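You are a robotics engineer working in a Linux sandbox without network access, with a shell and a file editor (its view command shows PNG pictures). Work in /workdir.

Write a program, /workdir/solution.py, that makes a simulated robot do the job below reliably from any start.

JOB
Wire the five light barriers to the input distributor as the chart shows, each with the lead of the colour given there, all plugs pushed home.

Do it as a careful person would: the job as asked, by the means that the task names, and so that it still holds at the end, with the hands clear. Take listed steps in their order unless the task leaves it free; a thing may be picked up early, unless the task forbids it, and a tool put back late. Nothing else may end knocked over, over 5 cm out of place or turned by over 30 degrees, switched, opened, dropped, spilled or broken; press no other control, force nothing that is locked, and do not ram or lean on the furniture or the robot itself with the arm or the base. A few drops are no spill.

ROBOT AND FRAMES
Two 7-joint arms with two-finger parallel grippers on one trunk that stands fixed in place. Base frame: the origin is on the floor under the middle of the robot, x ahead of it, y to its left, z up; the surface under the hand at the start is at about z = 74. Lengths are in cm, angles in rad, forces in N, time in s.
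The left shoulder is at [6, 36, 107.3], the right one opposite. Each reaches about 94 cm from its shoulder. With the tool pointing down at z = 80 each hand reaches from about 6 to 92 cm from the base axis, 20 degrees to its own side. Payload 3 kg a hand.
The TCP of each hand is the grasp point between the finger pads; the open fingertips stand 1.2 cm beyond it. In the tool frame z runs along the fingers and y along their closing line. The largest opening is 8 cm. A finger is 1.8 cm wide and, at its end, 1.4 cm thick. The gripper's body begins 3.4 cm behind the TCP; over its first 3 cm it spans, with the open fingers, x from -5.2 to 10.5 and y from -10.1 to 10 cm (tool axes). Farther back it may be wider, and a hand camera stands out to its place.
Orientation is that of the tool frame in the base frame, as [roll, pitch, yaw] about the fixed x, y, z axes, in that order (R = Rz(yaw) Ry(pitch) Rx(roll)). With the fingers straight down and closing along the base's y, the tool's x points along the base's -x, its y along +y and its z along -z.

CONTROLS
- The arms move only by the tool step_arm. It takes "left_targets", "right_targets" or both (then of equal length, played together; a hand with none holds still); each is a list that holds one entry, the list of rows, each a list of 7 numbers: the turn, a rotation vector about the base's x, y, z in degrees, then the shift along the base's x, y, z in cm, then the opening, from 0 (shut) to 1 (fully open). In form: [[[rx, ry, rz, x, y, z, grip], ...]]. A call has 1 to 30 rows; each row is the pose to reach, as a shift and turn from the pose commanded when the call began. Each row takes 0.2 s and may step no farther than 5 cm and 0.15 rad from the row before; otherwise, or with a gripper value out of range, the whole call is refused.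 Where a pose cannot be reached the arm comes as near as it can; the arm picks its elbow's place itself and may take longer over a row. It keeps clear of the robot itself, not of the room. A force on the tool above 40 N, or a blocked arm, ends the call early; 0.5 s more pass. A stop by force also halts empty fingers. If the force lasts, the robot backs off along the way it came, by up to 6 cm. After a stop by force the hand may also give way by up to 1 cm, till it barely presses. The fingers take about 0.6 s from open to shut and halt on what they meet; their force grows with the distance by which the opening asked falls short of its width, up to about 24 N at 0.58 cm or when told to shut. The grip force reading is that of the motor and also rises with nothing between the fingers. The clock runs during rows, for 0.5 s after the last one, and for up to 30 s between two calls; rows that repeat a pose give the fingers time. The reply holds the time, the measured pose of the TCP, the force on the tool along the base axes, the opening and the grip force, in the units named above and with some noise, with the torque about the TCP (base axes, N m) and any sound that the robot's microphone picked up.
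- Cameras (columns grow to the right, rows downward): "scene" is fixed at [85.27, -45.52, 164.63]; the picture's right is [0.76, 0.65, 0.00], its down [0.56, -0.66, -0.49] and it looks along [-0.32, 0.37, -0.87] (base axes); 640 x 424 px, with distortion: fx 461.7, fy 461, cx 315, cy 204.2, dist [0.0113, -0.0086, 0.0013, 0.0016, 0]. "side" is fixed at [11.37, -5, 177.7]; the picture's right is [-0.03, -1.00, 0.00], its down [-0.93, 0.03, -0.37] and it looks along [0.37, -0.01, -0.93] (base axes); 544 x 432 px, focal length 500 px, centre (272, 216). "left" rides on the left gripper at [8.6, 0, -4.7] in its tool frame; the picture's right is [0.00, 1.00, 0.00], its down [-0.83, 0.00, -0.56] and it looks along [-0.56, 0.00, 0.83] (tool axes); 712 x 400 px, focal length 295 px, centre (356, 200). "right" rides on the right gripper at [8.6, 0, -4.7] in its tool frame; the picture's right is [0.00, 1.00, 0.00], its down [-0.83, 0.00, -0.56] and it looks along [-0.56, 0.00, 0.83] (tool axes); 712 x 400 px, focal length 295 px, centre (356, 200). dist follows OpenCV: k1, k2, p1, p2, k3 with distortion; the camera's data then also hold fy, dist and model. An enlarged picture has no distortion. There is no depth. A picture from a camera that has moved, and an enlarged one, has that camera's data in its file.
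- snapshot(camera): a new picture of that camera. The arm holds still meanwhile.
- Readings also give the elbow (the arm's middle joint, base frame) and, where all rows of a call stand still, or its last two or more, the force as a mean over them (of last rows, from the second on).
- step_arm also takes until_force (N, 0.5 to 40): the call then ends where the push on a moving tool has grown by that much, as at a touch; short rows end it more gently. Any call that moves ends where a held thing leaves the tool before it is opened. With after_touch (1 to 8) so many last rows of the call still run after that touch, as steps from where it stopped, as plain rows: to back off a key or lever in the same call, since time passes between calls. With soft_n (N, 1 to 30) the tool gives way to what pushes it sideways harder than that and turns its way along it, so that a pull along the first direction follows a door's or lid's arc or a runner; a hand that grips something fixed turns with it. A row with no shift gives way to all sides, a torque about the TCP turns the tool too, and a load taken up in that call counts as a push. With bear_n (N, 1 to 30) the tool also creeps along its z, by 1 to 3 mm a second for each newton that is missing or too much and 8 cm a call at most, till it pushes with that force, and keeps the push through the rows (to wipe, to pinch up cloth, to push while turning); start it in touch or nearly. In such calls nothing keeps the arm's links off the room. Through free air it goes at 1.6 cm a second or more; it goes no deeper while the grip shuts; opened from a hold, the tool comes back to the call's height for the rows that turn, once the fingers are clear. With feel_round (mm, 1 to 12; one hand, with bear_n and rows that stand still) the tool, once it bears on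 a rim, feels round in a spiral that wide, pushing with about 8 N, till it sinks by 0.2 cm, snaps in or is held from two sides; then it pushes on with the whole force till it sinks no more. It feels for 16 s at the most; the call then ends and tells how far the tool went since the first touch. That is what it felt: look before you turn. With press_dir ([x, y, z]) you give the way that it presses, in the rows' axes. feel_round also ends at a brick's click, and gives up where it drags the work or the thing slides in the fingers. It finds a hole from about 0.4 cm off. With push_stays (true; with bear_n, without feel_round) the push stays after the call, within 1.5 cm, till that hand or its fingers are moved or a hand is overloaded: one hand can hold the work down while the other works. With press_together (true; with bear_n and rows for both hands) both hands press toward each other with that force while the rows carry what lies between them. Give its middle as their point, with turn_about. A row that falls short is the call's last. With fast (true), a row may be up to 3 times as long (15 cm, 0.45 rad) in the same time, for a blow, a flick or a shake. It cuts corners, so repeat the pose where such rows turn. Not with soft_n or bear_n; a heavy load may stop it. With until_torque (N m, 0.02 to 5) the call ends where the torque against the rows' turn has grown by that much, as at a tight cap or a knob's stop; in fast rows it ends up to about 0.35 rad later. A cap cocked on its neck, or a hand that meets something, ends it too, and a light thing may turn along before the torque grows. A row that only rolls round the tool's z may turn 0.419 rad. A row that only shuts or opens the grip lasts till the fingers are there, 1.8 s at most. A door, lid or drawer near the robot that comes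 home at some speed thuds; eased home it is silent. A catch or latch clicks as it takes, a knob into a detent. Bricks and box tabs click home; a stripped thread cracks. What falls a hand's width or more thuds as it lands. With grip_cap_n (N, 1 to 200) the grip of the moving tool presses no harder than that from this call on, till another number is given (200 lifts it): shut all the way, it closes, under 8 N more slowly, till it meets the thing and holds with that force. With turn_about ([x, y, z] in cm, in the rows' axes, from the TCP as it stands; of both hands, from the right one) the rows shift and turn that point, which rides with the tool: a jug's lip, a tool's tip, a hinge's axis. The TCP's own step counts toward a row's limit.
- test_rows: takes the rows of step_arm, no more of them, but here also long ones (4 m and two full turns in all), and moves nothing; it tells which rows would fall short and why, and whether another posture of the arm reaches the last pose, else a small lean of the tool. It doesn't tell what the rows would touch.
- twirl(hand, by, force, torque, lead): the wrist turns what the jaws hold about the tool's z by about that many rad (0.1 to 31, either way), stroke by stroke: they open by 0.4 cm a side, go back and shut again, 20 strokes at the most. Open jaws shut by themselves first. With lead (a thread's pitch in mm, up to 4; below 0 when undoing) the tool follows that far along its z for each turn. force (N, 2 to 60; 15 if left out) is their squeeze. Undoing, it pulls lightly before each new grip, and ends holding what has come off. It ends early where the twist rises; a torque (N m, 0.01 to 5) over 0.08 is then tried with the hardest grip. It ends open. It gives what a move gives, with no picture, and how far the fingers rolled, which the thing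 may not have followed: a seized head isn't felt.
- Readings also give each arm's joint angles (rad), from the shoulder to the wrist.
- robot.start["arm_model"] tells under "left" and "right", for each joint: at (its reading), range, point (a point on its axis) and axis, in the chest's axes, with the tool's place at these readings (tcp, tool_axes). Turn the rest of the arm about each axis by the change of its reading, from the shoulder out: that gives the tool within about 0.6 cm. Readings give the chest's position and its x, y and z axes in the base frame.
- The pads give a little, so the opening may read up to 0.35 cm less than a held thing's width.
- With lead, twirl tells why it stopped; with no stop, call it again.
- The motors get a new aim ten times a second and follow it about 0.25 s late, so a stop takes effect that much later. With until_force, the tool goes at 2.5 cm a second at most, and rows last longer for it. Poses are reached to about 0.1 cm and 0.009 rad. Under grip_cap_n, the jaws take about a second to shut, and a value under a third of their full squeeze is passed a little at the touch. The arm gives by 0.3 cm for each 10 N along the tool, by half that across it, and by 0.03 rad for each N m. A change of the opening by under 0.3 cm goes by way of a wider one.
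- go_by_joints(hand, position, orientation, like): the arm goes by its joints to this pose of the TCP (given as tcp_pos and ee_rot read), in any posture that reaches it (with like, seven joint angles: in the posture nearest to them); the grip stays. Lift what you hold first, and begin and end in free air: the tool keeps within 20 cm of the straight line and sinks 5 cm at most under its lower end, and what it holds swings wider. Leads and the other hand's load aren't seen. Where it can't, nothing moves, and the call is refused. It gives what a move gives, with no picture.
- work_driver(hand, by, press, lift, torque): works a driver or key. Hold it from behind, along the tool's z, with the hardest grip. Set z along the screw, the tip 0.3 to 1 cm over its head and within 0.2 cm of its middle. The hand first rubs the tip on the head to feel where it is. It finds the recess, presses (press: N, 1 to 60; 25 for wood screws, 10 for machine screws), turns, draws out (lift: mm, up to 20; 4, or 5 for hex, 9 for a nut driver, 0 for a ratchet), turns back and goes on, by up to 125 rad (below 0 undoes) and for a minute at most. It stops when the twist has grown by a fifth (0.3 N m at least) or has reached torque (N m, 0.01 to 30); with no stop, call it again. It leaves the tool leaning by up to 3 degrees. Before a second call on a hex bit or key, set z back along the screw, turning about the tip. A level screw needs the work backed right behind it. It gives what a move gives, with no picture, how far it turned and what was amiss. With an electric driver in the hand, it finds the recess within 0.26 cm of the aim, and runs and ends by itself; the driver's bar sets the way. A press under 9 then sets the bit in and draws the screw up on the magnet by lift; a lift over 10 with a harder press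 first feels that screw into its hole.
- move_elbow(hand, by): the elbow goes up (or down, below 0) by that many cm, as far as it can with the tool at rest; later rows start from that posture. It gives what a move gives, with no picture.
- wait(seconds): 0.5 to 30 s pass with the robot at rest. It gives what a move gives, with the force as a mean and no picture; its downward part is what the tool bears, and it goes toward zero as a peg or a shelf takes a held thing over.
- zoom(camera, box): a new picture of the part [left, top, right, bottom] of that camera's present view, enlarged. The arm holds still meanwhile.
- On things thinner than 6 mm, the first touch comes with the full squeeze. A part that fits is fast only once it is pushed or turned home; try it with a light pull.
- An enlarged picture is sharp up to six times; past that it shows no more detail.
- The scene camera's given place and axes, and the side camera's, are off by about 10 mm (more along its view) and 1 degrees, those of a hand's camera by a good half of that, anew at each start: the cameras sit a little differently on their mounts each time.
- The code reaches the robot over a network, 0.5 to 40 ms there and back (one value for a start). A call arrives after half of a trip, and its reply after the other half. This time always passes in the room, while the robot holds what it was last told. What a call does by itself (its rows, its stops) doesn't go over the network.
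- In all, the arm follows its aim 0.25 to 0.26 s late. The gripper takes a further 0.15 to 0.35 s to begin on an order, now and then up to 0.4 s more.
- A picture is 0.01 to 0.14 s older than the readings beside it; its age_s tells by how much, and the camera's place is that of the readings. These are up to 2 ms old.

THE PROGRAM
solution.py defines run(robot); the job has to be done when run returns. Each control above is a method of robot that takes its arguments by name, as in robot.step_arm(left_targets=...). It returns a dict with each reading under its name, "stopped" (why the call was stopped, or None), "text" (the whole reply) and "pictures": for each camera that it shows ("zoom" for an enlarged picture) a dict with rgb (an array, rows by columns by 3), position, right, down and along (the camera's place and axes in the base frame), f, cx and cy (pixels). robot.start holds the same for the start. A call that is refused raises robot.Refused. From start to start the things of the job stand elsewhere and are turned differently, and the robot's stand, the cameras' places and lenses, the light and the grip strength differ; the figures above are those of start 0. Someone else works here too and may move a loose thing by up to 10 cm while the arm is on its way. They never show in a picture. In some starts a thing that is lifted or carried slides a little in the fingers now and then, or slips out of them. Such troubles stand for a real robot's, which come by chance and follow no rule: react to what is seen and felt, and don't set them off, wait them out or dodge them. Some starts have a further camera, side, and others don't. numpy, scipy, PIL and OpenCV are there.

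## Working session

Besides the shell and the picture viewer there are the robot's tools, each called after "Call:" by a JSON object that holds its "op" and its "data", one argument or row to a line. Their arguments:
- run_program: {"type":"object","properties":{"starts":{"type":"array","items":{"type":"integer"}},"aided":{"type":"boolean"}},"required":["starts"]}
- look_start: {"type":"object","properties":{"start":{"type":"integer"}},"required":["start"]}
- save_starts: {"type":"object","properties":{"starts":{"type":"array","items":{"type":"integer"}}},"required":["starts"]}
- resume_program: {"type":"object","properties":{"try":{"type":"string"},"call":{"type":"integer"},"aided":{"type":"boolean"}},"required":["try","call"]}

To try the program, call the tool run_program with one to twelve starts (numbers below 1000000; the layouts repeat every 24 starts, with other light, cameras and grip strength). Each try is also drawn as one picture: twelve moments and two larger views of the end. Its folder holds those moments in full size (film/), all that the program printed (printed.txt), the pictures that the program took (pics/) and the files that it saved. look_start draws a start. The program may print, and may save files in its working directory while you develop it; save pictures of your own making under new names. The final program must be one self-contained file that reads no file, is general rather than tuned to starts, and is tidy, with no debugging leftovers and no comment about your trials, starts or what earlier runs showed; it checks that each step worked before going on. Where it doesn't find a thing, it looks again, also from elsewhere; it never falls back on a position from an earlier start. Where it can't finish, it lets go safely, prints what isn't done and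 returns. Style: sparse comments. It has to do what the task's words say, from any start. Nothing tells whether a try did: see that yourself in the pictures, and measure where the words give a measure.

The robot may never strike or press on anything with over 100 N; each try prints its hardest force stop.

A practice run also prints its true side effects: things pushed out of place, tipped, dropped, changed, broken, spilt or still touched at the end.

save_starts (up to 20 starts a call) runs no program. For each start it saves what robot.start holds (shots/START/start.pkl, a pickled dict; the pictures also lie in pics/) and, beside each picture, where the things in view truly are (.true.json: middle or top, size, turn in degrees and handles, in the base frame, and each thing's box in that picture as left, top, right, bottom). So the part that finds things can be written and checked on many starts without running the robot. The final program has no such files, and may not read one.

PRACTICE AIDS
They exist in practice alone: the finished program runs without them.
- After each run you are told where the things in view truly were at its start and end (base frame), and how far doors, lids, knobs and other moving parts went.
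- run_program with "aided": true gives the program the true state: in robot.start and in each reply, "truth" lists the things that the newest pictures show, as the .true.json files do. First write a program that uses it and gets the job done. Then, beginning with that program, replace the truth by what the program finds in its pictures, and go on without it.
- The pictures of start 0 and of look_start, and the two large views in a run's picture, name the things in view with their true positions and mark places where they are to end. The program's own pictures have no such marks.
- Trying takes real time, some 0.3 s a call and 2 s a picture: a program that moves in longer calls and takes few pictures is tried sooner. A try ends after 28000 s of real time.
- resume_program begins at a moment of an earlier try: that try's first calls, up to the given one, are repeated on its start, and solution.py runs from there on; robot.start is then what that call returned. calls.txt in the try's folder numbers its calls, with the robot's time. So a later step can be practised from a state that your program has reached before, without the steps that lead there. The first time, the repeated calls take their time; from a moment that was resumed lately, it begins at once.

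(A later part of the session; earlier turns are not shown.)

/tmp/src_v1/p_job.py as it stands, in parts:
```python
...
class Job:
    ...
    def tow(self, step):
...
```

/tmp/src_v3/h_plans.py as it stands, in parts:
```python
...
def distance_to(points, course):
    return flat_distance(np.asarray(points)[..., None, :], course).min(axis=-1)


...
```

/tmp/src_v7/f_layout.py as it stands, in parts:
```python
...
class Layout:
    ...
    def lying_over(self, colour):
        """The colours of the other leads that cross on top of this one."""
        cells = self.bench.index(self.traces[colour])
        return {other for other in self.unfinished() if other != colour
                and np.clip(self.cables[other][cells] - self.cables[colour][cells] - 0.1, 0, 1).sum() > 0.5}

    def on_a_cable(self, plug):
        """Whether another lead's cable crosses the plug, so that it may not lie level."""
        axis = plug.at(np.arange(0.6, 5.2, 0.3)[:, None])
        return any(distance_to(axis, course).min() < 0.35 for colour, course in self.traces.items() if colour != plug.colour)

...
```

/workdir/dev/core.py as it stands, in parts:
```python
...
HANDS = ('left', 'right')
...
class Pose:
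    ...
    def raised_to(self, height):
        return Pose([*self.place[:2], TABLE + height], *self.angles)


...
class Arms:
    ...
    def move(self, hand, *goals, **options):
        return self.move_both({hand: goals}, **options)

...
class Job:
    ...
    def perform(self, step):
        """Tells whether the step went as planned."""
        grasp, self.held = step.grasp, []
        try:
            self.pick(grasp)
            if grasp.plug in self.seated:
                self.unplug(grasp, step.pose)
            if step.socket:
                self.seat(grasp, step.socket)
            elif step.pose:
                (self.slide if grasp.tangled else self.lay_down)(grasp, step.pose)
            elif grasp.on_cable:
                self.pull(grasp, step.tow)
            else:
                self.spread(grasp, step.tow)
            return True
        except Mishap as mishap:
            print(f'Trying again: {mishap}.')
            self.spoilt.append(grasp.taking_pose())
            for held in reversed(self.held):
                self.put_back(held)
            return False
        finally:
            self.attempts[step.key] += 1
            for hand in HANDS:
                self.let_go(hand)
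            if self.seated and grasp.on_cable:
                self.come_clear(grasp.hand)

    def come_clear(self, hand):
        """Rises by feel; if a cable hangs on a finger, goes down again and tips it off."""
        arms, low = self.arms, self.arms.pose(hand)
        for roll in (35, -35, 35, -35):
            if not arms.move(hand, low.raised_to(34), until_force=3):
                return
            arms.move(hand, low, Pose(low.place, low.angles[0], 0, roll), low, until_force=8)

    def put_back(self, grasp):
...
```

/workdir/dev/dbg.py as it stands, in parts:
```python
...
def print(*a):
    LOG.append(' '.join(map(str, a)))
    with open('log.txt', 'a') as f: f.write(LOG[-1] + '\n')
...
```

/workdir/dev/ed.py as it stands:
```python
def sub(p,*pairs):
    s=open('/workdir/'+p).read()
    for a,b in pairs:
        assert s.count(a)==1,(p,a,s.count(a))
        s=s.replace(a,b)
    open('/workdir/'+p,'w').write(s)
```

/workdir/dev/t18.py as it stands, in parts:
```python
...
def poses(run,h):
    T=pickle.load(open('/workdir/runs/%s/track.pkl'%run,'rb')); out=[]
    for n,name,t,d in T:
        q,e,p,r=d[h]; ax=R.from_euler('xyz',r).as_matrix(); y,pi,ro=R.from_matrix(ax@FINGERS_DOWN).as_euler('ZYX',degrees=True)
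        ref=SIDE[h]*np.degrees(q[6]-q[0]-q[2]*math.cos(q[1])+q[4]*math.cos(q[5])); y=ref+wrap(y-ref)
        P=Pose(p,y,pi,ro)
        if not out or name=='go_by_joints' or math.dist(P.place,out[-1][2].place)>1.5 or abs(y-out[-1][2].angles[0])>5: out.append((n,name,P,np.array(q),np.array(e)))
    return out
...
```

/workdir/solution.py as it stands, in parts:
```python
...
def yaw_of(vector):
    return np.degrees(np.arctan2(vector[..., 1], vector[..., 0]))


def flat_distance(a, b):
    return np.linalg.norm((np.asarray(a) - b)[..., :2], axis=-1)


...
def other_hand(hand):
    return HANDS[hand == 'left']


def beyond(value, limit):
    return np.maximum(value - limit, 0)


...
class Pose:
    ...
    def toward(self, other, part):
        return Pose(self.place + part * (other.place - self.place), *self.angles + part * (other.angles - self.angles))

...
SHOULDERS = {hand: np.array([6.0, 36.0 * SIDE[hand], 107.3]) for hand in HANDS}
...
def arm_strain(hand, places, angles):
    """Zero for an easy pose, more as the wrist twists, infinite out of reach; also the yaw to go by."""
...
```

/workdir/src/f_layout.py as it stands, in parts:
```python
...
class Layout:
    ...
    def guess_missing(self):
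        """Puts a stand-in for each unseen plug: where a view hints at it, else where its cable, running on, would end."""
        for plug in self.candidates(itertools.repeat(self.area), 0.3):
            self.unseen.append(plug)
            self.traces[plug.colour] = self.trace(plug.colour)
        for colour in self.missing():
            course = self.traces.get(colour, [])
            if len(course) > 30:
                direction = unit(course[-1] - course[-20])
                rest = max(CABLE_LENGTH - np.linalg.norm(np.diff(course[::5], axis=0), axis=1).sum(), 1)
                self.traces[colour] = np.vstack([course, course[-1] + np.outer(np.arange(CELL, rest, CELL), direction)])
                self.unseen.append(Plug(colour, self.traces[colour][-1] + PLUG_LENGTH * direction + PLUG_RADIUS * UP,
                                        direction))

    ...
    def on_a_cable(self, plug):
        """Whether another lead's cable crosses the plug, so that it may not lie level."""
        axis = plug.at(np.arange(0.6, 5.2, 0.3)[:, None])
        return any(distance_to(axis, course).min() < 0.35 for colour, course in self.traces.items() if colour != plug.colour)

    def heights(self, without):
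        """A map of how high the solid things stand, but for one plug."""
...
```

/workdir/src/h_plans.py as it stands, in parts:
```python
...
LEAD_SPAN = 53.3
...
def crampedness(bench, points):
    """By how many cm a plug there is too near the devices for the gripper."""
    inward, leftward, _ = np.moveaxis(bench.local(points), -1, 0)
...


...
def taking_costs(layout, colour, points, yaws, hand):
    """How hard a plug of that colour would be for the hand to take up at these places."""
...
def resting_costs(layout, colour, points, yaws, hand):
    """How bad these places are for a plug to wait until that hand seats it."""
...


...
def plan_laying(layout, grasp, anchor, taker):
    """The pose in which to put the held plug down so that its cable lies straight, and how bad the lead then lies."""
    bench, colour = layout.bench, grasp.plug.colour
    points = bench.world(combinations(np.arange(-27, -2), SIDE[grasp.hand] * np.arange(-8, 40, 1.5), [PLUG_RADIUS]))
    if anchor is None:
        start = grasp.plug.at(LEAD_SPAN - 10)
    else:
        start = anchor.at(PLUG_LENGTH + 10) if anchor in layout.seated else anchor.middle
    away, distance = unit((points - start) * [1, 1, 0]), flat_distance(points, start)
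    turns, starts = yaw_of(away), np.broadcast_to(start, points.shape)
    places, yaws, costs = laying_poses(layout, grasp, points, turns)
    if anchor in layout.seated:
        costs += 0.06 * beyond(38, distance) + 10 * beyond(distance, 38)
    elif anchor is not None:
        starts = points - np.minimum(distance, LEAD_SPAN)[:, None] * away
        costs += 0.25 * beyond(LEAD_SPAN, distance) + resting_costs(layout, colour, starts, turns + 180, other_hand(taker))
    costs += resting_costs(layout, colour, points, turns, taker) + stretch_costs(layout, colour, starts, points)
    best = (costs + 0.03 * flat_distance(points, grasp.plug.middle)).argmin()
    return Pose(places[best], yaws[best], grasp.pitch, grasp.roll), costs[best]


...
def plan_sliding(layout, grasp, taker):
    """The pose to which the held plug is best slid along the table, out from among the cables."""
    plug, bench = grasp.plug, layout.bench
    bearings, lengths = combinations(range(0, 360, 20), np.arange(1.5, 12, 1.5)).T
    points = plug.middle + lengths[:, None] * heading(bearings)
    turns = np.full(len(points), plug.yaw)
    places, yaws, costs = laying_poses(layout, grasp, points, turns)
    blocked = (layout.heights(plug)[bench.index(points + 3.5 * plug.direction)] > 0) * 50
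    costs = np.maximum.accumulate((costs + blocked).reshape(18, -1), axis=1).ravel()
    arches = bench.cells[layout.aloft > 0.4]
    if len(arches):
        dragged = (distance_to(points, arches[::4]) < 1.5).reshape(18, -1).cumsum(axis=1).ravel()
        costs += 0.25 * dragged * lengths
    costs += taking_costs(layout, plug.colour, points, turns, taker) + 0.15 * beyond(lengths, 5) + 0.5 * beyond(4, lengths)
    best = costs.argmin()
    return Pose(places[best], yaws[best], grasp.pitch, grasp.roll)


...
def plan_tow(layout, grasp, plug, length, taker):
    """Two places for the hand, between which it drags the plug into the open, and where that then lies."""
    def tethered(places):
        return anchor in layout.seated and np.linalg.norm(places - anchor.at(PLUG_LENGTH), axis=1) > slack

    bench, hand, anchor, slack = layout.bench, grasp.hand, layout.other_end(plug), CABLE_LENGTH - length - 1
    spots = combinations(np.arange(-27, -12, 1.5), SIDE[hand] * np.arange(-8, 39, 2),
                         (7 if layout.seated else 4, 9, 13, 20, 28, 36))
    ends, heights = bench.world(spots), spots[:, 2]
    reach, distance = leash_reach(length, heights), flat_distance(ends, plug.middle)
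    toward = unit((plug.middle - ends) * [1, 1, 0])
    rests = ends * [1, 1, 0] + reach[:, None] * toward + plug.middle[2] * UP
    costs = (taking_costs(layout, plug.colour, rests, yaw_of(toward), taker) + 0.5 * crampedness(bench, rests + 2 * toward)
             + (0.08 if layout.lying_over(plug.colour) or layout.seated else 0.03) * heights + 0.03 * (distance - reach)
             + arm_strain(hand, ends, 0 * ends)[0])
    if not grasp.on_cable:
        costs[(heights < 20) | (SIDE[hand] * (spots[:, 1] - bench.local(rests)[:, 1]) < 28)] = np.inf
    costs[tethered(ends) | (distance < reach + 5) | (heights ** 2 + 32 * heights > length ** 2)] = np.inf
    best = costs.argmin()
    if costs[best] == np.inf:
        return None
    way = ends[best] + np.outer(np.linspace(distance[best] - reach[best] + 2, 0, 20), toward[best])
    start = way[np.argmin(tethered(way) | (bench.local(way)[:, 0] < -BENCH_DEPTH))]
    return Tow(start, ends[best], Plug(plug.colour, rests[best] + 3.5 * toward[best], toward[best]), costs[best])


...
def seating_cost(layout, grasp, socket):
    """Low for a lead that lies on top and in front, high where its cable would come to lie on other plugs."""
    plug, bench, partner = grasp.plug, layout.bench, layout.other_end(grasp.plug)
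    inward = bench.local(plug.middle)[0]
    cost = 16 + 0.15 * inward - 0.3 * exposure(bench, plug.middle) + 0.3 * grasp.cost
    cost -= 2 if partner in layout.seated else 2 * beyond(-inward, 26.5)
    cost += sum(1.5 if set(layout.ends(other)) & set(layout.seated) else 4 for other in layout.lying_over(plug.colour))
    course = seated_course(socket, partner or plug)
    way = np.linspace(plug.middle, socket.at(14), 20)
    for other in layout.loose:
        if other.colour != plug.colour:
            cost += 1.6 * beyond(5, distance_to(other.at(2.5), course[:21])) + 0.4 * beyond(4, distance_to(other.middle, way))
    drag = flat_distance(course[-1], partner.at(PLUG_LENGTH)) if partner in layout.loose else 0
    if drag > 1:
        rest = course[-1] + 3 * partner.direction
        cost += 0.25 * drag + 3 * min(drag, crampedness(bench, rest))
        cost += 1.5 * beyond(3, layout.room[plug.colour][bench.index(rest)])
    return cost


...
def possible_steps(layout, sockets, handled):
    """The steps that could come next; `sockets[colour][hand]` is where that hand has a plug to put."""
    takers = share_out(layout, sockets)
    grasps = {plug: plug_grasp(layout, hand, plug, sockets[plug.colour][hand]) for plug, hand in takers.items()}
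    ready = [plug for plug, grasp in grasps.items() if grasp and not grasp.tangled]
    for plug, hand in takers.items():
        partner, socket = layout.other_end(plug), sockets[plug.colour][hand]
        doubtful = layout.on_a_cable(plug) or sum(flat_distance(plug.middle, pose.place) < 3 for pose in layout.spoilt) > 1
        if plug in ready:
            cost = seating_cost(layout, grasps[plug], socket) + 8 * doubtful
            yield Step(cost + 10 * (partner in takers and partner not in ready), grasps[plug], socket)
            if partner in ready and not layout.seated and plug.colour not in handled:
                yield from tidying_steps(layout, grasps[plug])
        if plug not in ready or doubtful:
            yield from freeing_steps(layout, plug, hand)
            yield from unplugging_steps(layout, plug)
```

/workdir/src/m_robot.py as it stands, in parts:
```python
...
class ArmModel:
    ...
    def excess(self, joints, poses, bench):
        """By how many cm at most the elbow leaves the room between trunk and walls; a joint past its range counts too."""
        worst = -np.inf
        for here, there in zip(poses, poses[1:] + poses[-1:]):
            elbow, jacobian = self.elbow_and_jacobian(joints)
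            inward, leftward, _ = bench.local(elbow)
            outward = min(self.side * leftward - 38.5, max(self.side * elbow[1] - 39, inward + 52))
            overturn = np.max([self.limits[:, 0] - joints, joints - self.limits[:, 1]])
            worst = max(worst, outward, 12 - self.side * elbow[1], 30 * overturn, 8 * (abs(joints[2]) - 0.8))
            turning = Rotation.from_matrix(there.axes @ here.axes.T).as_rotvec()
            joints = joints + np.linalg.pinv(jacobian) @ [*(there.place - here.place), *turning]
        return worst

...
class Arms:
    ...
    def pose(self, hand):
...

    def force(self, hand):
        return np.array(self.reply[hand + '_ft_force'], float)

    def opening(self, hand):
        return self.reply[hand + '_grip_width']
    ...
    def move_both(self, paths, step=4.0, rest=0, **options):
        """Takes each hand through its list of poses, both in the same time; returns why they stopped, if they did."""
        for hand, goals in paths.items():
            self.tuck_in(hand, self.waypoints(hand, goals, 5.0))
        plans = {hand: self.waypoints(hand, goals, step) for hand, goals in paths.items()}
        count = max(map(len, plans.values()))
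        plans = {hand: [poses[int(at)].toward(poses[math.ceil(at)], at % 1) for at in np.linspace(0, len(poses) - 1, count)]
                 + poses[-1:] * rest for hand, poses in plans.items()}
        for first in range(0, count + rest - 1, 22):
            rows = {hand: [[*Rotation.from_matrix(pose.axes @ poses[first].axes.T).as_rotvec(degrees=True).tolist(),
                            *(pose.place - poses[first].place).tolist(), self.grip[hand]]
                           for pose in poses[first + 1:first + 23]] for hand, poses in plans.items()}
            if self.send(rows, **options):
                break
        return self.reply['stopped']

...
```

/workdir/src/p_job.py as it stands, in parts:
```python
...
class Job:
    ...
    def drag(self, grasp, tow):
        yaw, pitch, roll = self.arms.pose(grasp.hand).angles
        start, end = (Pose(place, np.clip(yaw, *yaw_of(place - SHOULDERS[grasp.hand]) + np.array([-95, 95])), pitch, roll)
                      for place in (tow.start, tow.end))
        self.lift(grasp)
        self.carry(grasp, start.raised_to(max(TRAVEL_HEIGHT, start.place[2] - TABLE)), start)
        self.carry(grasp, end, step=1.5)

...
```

View /workdir/view/m.png

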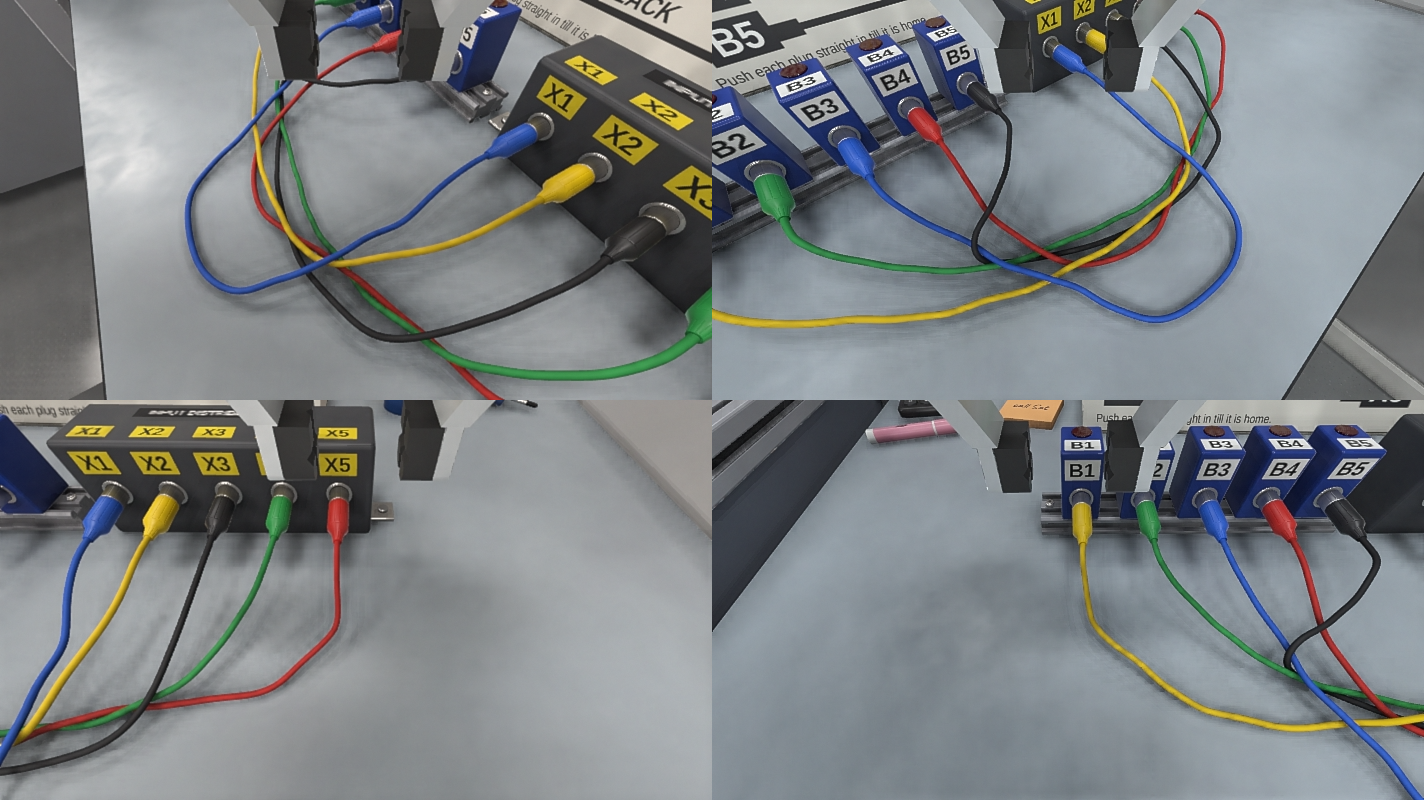

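```bash
cd /workdir/dev && python3 - <<'E'
from ed import sub
sub('src/p_job.py',
("""            if self.seated and grasp.on_cable:
                self.come_clear(grasp.hand)
""","""            if self.seated and step.socket not in self.seated:
                for hand in HANDS:
                    self.come_clear(hand)
"""),
("""        for roll in (35, -35, 35, -35):
            if not arms.move(hand, low.raised_to(34), until_force=3):
                return
            arms.move(hand, low, Pose(low.place, low.angles[0], 0, roll), low, until_force=8)
""","""        for swing, roll in itertools.product((0, 50, -50), (25, -25)):
            if not arms.move(hand, low.raised_to(32), until_force=3):
                return
            arms.move(hand, low, Pose(low.place, low.angles[0] + swing, 0, roll), low, until_force=8)
"""))
E
cd .. && python3 dev/resume.py && cat src/b_sockets.py src/c_reading.py; awk 'length>120{print FILENAME":"FNR": "length}' src/*.py; python3 -m pyflakes dev/core.py 2>&1 | head; python3 -m pycodestyle --version 2>&1 | head -1
```

```text
# ---------------------------------------------------------------- sockets

class Row:
    """Five sockets side by side, listed from the robot's left to its right."""

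    def __init__(self, centre, yaw, pitch):
        self.centre, self.yaw, self.pitch = np.array(centre, float), float(yaw), float(pitch)
        self.inward = heading(yaw)
        self.leftward = heading(yaw + 90)
        self.sockets = self.centre + np.outer(np.arange(2, -3, -1), self.leftward) * pitch


def ring_candidates(view):
    """Likely socket rings as rows of x, y, match and blueness of the housing."""
    step, level = 0.1, TABLE + SOCKET_HEIGHT
    offsets = np.arange(-13, 14) * step
    radius = np.hypot(*np.meshgrid(offsets, offsets))
    pattern = np.exp(-((radius - RING_RADIUS) / 0.15) ** 2) + 0.35 * np.exp(-((radius - 0.55) / 0.1) ** 2)
    light = np.sqrt(view.rgb.min(axis=2).astype(np.float32) + 4)
    ys, zs = np.arange(-55, 50, step), np.arange(-2.4, 2.41, step)
    ahead, left = heading(0), heading(90)
    found = []
    for x in np.arange(view.place[0] + 10, 100, 2.0):
        points = grid([x, 0, level], UP, zs, left, ys)
        match = cv2.matchTemplate(view.sample(points, light), pattern.astype(np.float32), cv2.TM_CCOEFF_NORMED)
        peaks = (match > 0.4) & (match == ndimage.maximum_filter(match, 15))
        for i, j in zip(*np.nonzero(peaks)):
            point = points[i + 13, j + 13]
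            if not view.shows(point, 10):
                continue
            housing = view.sample(grid(point, UP, [-1.25, 1.2], left, [-0.7, 0, 0.7])).mean(axis=(0, 1))
            place = view.on_plane(view.project(point), level * UP, UP)
            if abs((place - point) @ ahead) < 2.5:
                found.append([place[0], place[1], match[i, j], (housing[2] - housing[0]) / (housing.sum() + 10)])
    kept = []
    for candidate in sorted(found, key=lambda c: -c[2]):
        if all(math.dist(candidate[:2], other[:2]) > 1.5 for other in kept):
            kept.append(candidate)
    return np.array(kept[:60]).reshape(-1, 4)


def find_row(view, blue):
    """The barriers' row (blue housings) or the distributor's, roughly; None if it isn't seen whole."""
    rings = ring_candidates(view)
    rings = rings[(rings[:, 3] > 0.16) == blue]
    best, best_score = None, 2.5
    for first, last in itertools.permutations(rings[:, :2], 2):
        span = first - last
        if not (13 < np.linalg.norm(span) < 26 and abs(wrap(yaw_of(span) - 90)) < 30):
            continue
        expected = first - np.outer(np.arange(5) / 4, span)
        distance = np.linalg.norm(expected[:, None] - rings[None, :, :2], axis=2)
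        if distance.min(axis=1).max() > 0.6:
            continue
        members = rings[distance.argmin(axis=1)]
        if members[:, 2].sum() > best_score:
            best_score = members[:, 2].sum()
            best = Row([*members[:, :2].mean(axis=0), TABLE + SOCKET_HEIGHT], yaw_of(span) - 90,
                       np.linalg.norm(span) / 4)
    return best


def ring_pixel(view, row, guess):
    """The exact pixel of the middle of the ring near `guess`, or None."""
    step = 0.05
    offsets = np.arange(-26, 27) * step
    radius = np.hypot(*np.meshgrid(offsets, offsets))
    pattern = np.exp(-((radius - RING_RADIUS) / 0.13) ** 2) + 0.35 * np.exp(-((radius - 0.55) / 0.08) ** 2)
    light = np.sqrt(view.rgb.min(axis=2).astype(np.float32) + 4)
    wide = np.arange(-62, 63) * step
    points = grid(guess, UP, wide, row.leftward, wide)
    match = cv2.matchTemplate(view.sample(points, light), pattern.astype(np.float32), cv2.TM_CCOEFF_NORMED)
    i, j = np.unravel_index(match.argmax(), match.shape)
    centre = points[i + 26, j + 26]
    if match[i, j] < 0.45 or not view.shows(centre, 25):
        return None
    angles = np.linspace(0, 2 * np.pi, 48, endpoint=False)
    spokes = np.outer(np.cos(angles), row.leftward) + np.outer(np.sin(angles), UP)
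    radii = np.arange(0.66, 1.2, 0.01)
    design = np.column_stack([np.cos(angles), np.sin(angles), np.ones(48)])
    for _ in range(2):
        profile = view.sample(centre + spokes[:, None] * radii[None, :, None], light)
        weight = np.clip(profile - (0.5 * profile.max(1) + 0.5 * profile.min(1))[:, None], 0, None) + 1e-6
        ridge = (weight * radii).sum(1) / weight.sum(1)
        fit = least_squares(lambda p: design @ p - ridge, [0, 0, RING_RADIUS], loss='soft_l1', f_scale=0.02)
        centre = centre + fit.x[0] * row.leftward + fit.x[1] * UP
    return view.project(centre) if np.median(np.abs(fit.fun)) < 0.035 else None


def adjust(sightings, rows, mounts):
    """Fits both rows and both camera mounts to sightings of (hand, picture, socket index, pixel)."""
    def unpack(p):
        return ({hand: Row(p[5 * k:5 * k + 3], p[5 * k + 3], p[5 * k + 4]) for k, hand in enumerate(HANDS)},
                {hand: p[10 + 6 * k:16 + 6 * k] for k, hand in enumerate(HANDS)})

    def misfit(p):
        new_rows, new_mounts = unpack(p)
        views, errors = {}, []
        for hand, picture, index, pixel in sightings:
            if id(picture) not in views:
                views[id(picture)] = View(picture, new_mounts[hand])
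            errors.append((views[id(picture)].project(new_rows[hand].sockets[index]) - pixel) / 0.3)
        errors += [mount / np.repeat([0.015, 0.8], 3) for mount in new_mounts.values()]
        errors += [[(row.centre[2] - TABLE - SOCKET_HEIGHT) / 0.5] for row in new_rows.values()]
        return np.concatenate(errors)

    start = np.concatenate([[*rows[hand].centre, rows[hand].yaw, rows[hand].pitch] for hand in HANDS]
                           + [mounts[hand] for hand in HANDS])
    scale = np.concatenate([np.ones(10), np.tile(np.repeat([0.02, 1.0], 3), 2)])
    fit = least_squares(misfit, least_squares(misfit, start, x_scale=scale).x, x_scale=scale,
                        loss='soft_l1', f_scale=2.0)
    return (*unpack(fit.x), 0.3 * float(np.median(np.abs(fit.fun[:2 * len(sightings) + 1]))))



# ---------------------------------------------------------------- colours and print

# The leads' colours as multiples of a neutral background.
TINTS = {'red': (1.24, 0.45, 0.43), 'yellow': (1.47, 1.23, 0.39), 'green': (0.49, 0.97, 0.56),
         'blue': (0.48, 0.69, 1.2)}
COLOURS = (*TINTS, 'black')
DIGIT_STROKES = (
    ((1, 4), (10, 1), (10, 19), (1, 19), (19, 19)),
    ((2, 5), (5, 1), (14, 1), (18, 5), (15, 10), (1, 19), (19, 19)),
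    ((2, 4), (6, 1), (14, 1), (18, 5), (14, 9), (8, 10), (15, 10), (19, 15), (14, 19), (6, 19), (1, 15)),
    ((14, 20), (14, 0), (0, 14), (20, 14)),
    ((18, 1), (4, 1), (3, 10), (10, 7), (16, 9), (19, 14), (16, 18), (7, 19), (1, 16)))


def hue_and_saturation(ratio):
    red, green, blue = np.moveaxis(np.asarray(ratio, np.float32), -1, 0)
    a, b = red - 0.5 * (green + blue), 0.866 * (green - blue)
    return np.degrees(np.arctan2(b, a)), np.hypot(a, b) / ((red + green + blue) / 3 + 0.15)


def colour_shares(ratio):
    """How much of each pixel has each lead's colour (0 to 1), from its ratio to the background."""
    hue, saturation = hue_and_saturation(ratio)
    shares = {}
    for colour, tint in TINTS.items():
        own_hue, own_saturation = hue_and_saturation(tint)
        shares[colour] = (np.clip(1.6 * saturation / own_saturation - 0.3, 0, 1)
                          * np.clip((32 - np.abs(wrap(hue - own_hue))) / 14, 0, 1))
    shares['black'] = np.clip((0.86 - ratio.max(axis=-1)) / 0.32, 0, 1) * (1 - np.max(list(shares.values()), axis=0))
    return shares


def trimmed(ink):
    rows, columns = np.nonzero(ink)
    return ink[rows.min():rows.max() + 1, columns.min():columns.max() + 1]


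def digit_scores(text):
    """How well the digit of a two-character mask, such as B3, matches each of 1 to 5."""
    def standard(ink):
        shape = cv2.GaussianBlur(cv2.resize(trimmed(ink).astype(np.float32), (20, 28)), (0, 0), 1.2)
        return unit((shape - shape.mean()).ravel() + 1e-6)

    if text.sum() < 50:
        return np.zeros(5)
    text = trimmed(text)
    digit = standard(text[:, int(0.57 * text.shape[1]):])
    drawn = [cv2.polylines(np.zeros((110, 80), np.uint8), [np.array(strokes) * (3, 4) + 10], False, 1, 13)
             for strokes in DIGIT_STROKES]
    return np.array([digit @ standard(shape) for shape in drawn])


def best_order(scores, margin):
    """The one-to-one choice of a column for each row, or None if the runner-up comes close."""
    orders = np.array(list(itertools.permutations(range(5))))
    totals = np.asarray(scores)[np.arange(5), orders].sum(axis=1)
    second, first = np.argsort(totals)[-2:]
    return orders[first] if totals[first] - totals[second] > margin else None


def largest_patch(mask):
    labels, count = ndimage.label(mask)
    return labels == 1 + np.argmax(np.bincount(labels.ravel(), minlength=2)[1:]) if count else mask


def bright_part(image):
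    return cv2.threshold(image.astype(np.uint8), 0, 1, cv2.THRESH_OTSU)[1] > 0


def read_labels(view, row):
    """The indices of the row's sockets in the order of the numbers printed over them, or None."""
    scores = []
    for socket in row.sockets:
        points = grid(socket, UP, np.arange(3.4, 1.0, -0.025), row.leftward, np.arange(1.8, -1.8, -0.025))
        label = largest_patch(bright_part(view.sample(points)[..., 0]))
        scores.append(digit_scores(ndimage.binary_fill_holes(label) & ~label))
    numbers = best_order(scores, 0.2)
    return None if numbers is None else np.argsort(numbers)


def read_chart(view, points):
    """{colour: (barrier index, input index)} from the chart seen about the grid of points, or None."""
    image = view.sample(points) * view.shows(points, 0)[..., None]
    paper = cv2.dilate(cv2.blur(image, (3, 3)), np.ones((61, 61), np.uint8)) + 1
    ratio = image / paper
    labels, _ = ndimage.label(ratio.min(axis=2) < 0.58)
    barriers, inputs, colours = [], [], []
    for index, box in enumerate(ndimage.find_objects(labels), 1):
        line = labels[box] == index
        height, width = line.shape
        if width < 0.3 * image.shape[1] or height > 0.35 * width:
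            continue
        text = ndimage.binary_fill_holes(line) & ~line
        ends = digit_scores(text[:, :width // 5]), digit_scores(text[:, -width // 5:])
        if min(ends[0].max(), ends[1].max()) > 0.5:
            middle = np.s_[:, width // 4:-width // 4]
            shares = colour_shares(1.3 * ratio[box][middle][line[middle]])
            barriers.append(ends[0])
            inputs.append(ends[1])
            colours.append([shares[colour].mean() for colour in COLOURS])
    if len(colours) != 5:
        return None
    orders = [best_order(colours, 0.4), best_order(barriers, 0.2), best_order(inputs, 0.2)]
    if any(order is None for order in orders):
        return None
    return {COLOURS[colour]: (int(barrier), int(port)) for colour, barrier, port in zip(*orders)}
src/f_layout.py:105: 122
src/f_layout.py:127: 125
src/h_plans.py:94: 123
src/h_plans.py:131: 123
src/h_plans.py:151: 123
src/h_plans.py:190: 126
src/h_plans.py:273: 123
src/m_robot.py:27: 122
src/m_robot.py:115: 124
src/p_job.py:223: 122
python3.13: No module named pyflakes
python3.13: No module named pycodestyle
```

```bash
cd /workdir/dev && python3 - <<'E'
from ed import sub
sub('src/f_layout.py',
('''        """Puts a stand-in for each unseen plug: where a view hints at it, else where its cable, running on, would end."""''',
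 '''        """Puts a stand-in for each unseen plug where a view hints at it, or else where its cable would end."""'''),
("""        return any(distance_to(axis, course).min() < 0.35 for colour, course in self.traces.items() if colour != plug.colour)
""","""        return any(distance_to(axis, course).min() < 0.35
                   for colour, course in self.traces.items() if colour != plug.colour)
"""))
sub('src/h_plans.py',
("""        costs += 0.25 * beyond(LEAD_SPAN, distance) + resting_costs(layout, colour, starts, turns + 180, other_hand(taker))
""","""        costs += 0.25 * beyond(LEAD_SPAN, distance)
        costs += resting_costs(layout, colour, starts, turns + 180, other_hand(taker))
"""),
("""    costs += taking_costs(layout, plug.colour, points, turns, taker) + 0.15 * beyond(lengths, 5) + 0.5 * beyond(4, lengths)
""","""    costs += taking_costs(layout, plug.colour, points, turns, taker)
    costs += 0.15 * beyond(lengths, 5) + 0.5 * beyond(4, lengths)
"""),
("""    costs = (taking_costs(layout, plug.colour, rests, yaw_of(toward), taker) + 0.5 * crampedness(bench, rests + 2 * toward)
             + (0.08 if layout.lying_over(plug.colour) or layout.seated else 0.03) * heights + 0.03 * (distance - reach)
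             + arm_strain(hand, ends, 0 * ends)[0])
""","""    costs = (taking_costs(layout, plug.colour, rests, yaw_of(toward), taker) + 0.03 * (distance - reach)
             + (0.08 if layout.lying_over(plug.colour) or layout.seated else 0.03) * heights
             + 0.5 * crampedness(bench, rests + 2 * toward) + arm_strain(hand, ends, 0 * ends)[0])
"""),
("""            cost += 1.6 * beyond(5, distance_to(other.at(2.5), course[:21])) + 0.4 * beyond(4, distance_to(other.middle, way))
""","""            cost += 1.6 * beyond(5, distance_to(other.at(2.5), course[:21]))
            cost += 0.4 * beyond(4, distance_to(other.middle, way))
"""),
("""        doubtful = layout.on_a_cable(plug) or sum(flat_distance(plug.middle, pose.place) < 3 for pose in layout.spoilt) > 1
""","""        failures = sum(flat_distance(plug.middle, pose.place) < 3 for pose in layout.spoilt)
        doubtful = layout.on_a_cable(plug) or failures > 1
"""))
sub('src/m_robot.py',
('''        """By how many cm at most the elbow leaves the room between trunk and walls; a joint past its range counts too."""''',
 '''        """By how many cm at most the elbow leaves the room between trunk and walls, or a joint its range."""'''),
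("""        plans = {hand: [poses[int(at)].toward(poses[math.ceil(at)], at % 1) for at in np.linspace(0, len(poses) - 1, count)]
                 + poses[-1:] * rest for hand, poses in plans.items()}
""","""        for hand, poses in plans.items():
            plans[hand] = [poses[int(at)].toward(poses[math.ceil(at)], at % 1)
                           for at in np.linspace(0, len(poses) - 1, count)] + poses[-1:] * rest
"""),
("""    def force(self, hand):
        return np.array(self.reply[hand + '_ft_force'], float)

""",""))
sub('src/p_job.py',
("""        start, end = (Pose(place, np.clip(yaw, *yaw_of(place - SHOULDERS[grasp.hand]) + np.array([-95, 95])), pitch, roll)
                      for place in (tow.start, tow.end))
""","""        bearings = yaw_of(np.array([tow.start, tow.end]) - SHOULDERS[grasp.hand])
        start, end = (Pose(place, np.clip(yaw, bearing - 95, bearing + 95), pitch, roll)
                      for place, bearing in zip((tow.start, tow.end), bearings))
"""))
E
cd .. && sed -i '1{/^$/d}' src/c_reading.py && grep -n "\.force(" src/*.py dev/dbg.py; dev/build.sh && python3 - <<'E'
import ast,re,collections
s=open('/workdir/solution.py').read(); t=ast.parse(s)
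words=collections.Counter(re.findall(r'[A-Za-z_]\w*',s))
for n in ast.walk(t):
    names=[]
    if isinstance(n,(ast.FunctionDef,ast.ClassDef)): names=[n.name]
    elif isinstance(n,ast.Name) and isinstance(n.ctx,ast.Store): names=[n.id]
    elif isinstance(n,ast.Attribute) and isinstance(n.ctx,ast.Store): names=[n.attr]
    elif isinstance(n,ast.alias): names=[n.name]
    for x in names:
        if words[x]<2: print('unused',x)
for f in ast.walk(t):
    if isinstance(f,ast.FunctionDef):
        st={n.id for n in ast.walk(f) if isinstance(n,ast.Name) and isinstance(n.ctx,ast.Store)}|{a.arg for a in f.args.args}
        ld={n.id for n in ast.walk(f) if isinstance(n,ast.Name) and isinstance(n.ctx,ast.Load)}
        if st-ld-{'_','self'}: print(f.name,st-ld-{'_','self'})
print(len(s.split('\n')),[i for i,l in enumerate(s.split('\n')) if len(l)>120], re.findall(r'\n\n\n\n+.*',s), len(re.findall(r'[^\n]\n\n# ----',s)))
E
cp -r src /tmp/src_v8; dev/build.sh dev/dbg.py; cd dev; python3 t21.py 025_start55 612 613 | head -5
```

```text
unused run
1772 [] [] 0
9.1 yellow/right/lay (-20 -15 1) s1.1 k180 p0 r0 d0.68 c2.3 to (-25 -15 2) 76
36.4 red/right/lay (-2 -22 4) s3.7 k0 p0 r0 d0.60 c0.0 to (-19 -26 1) -97
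```

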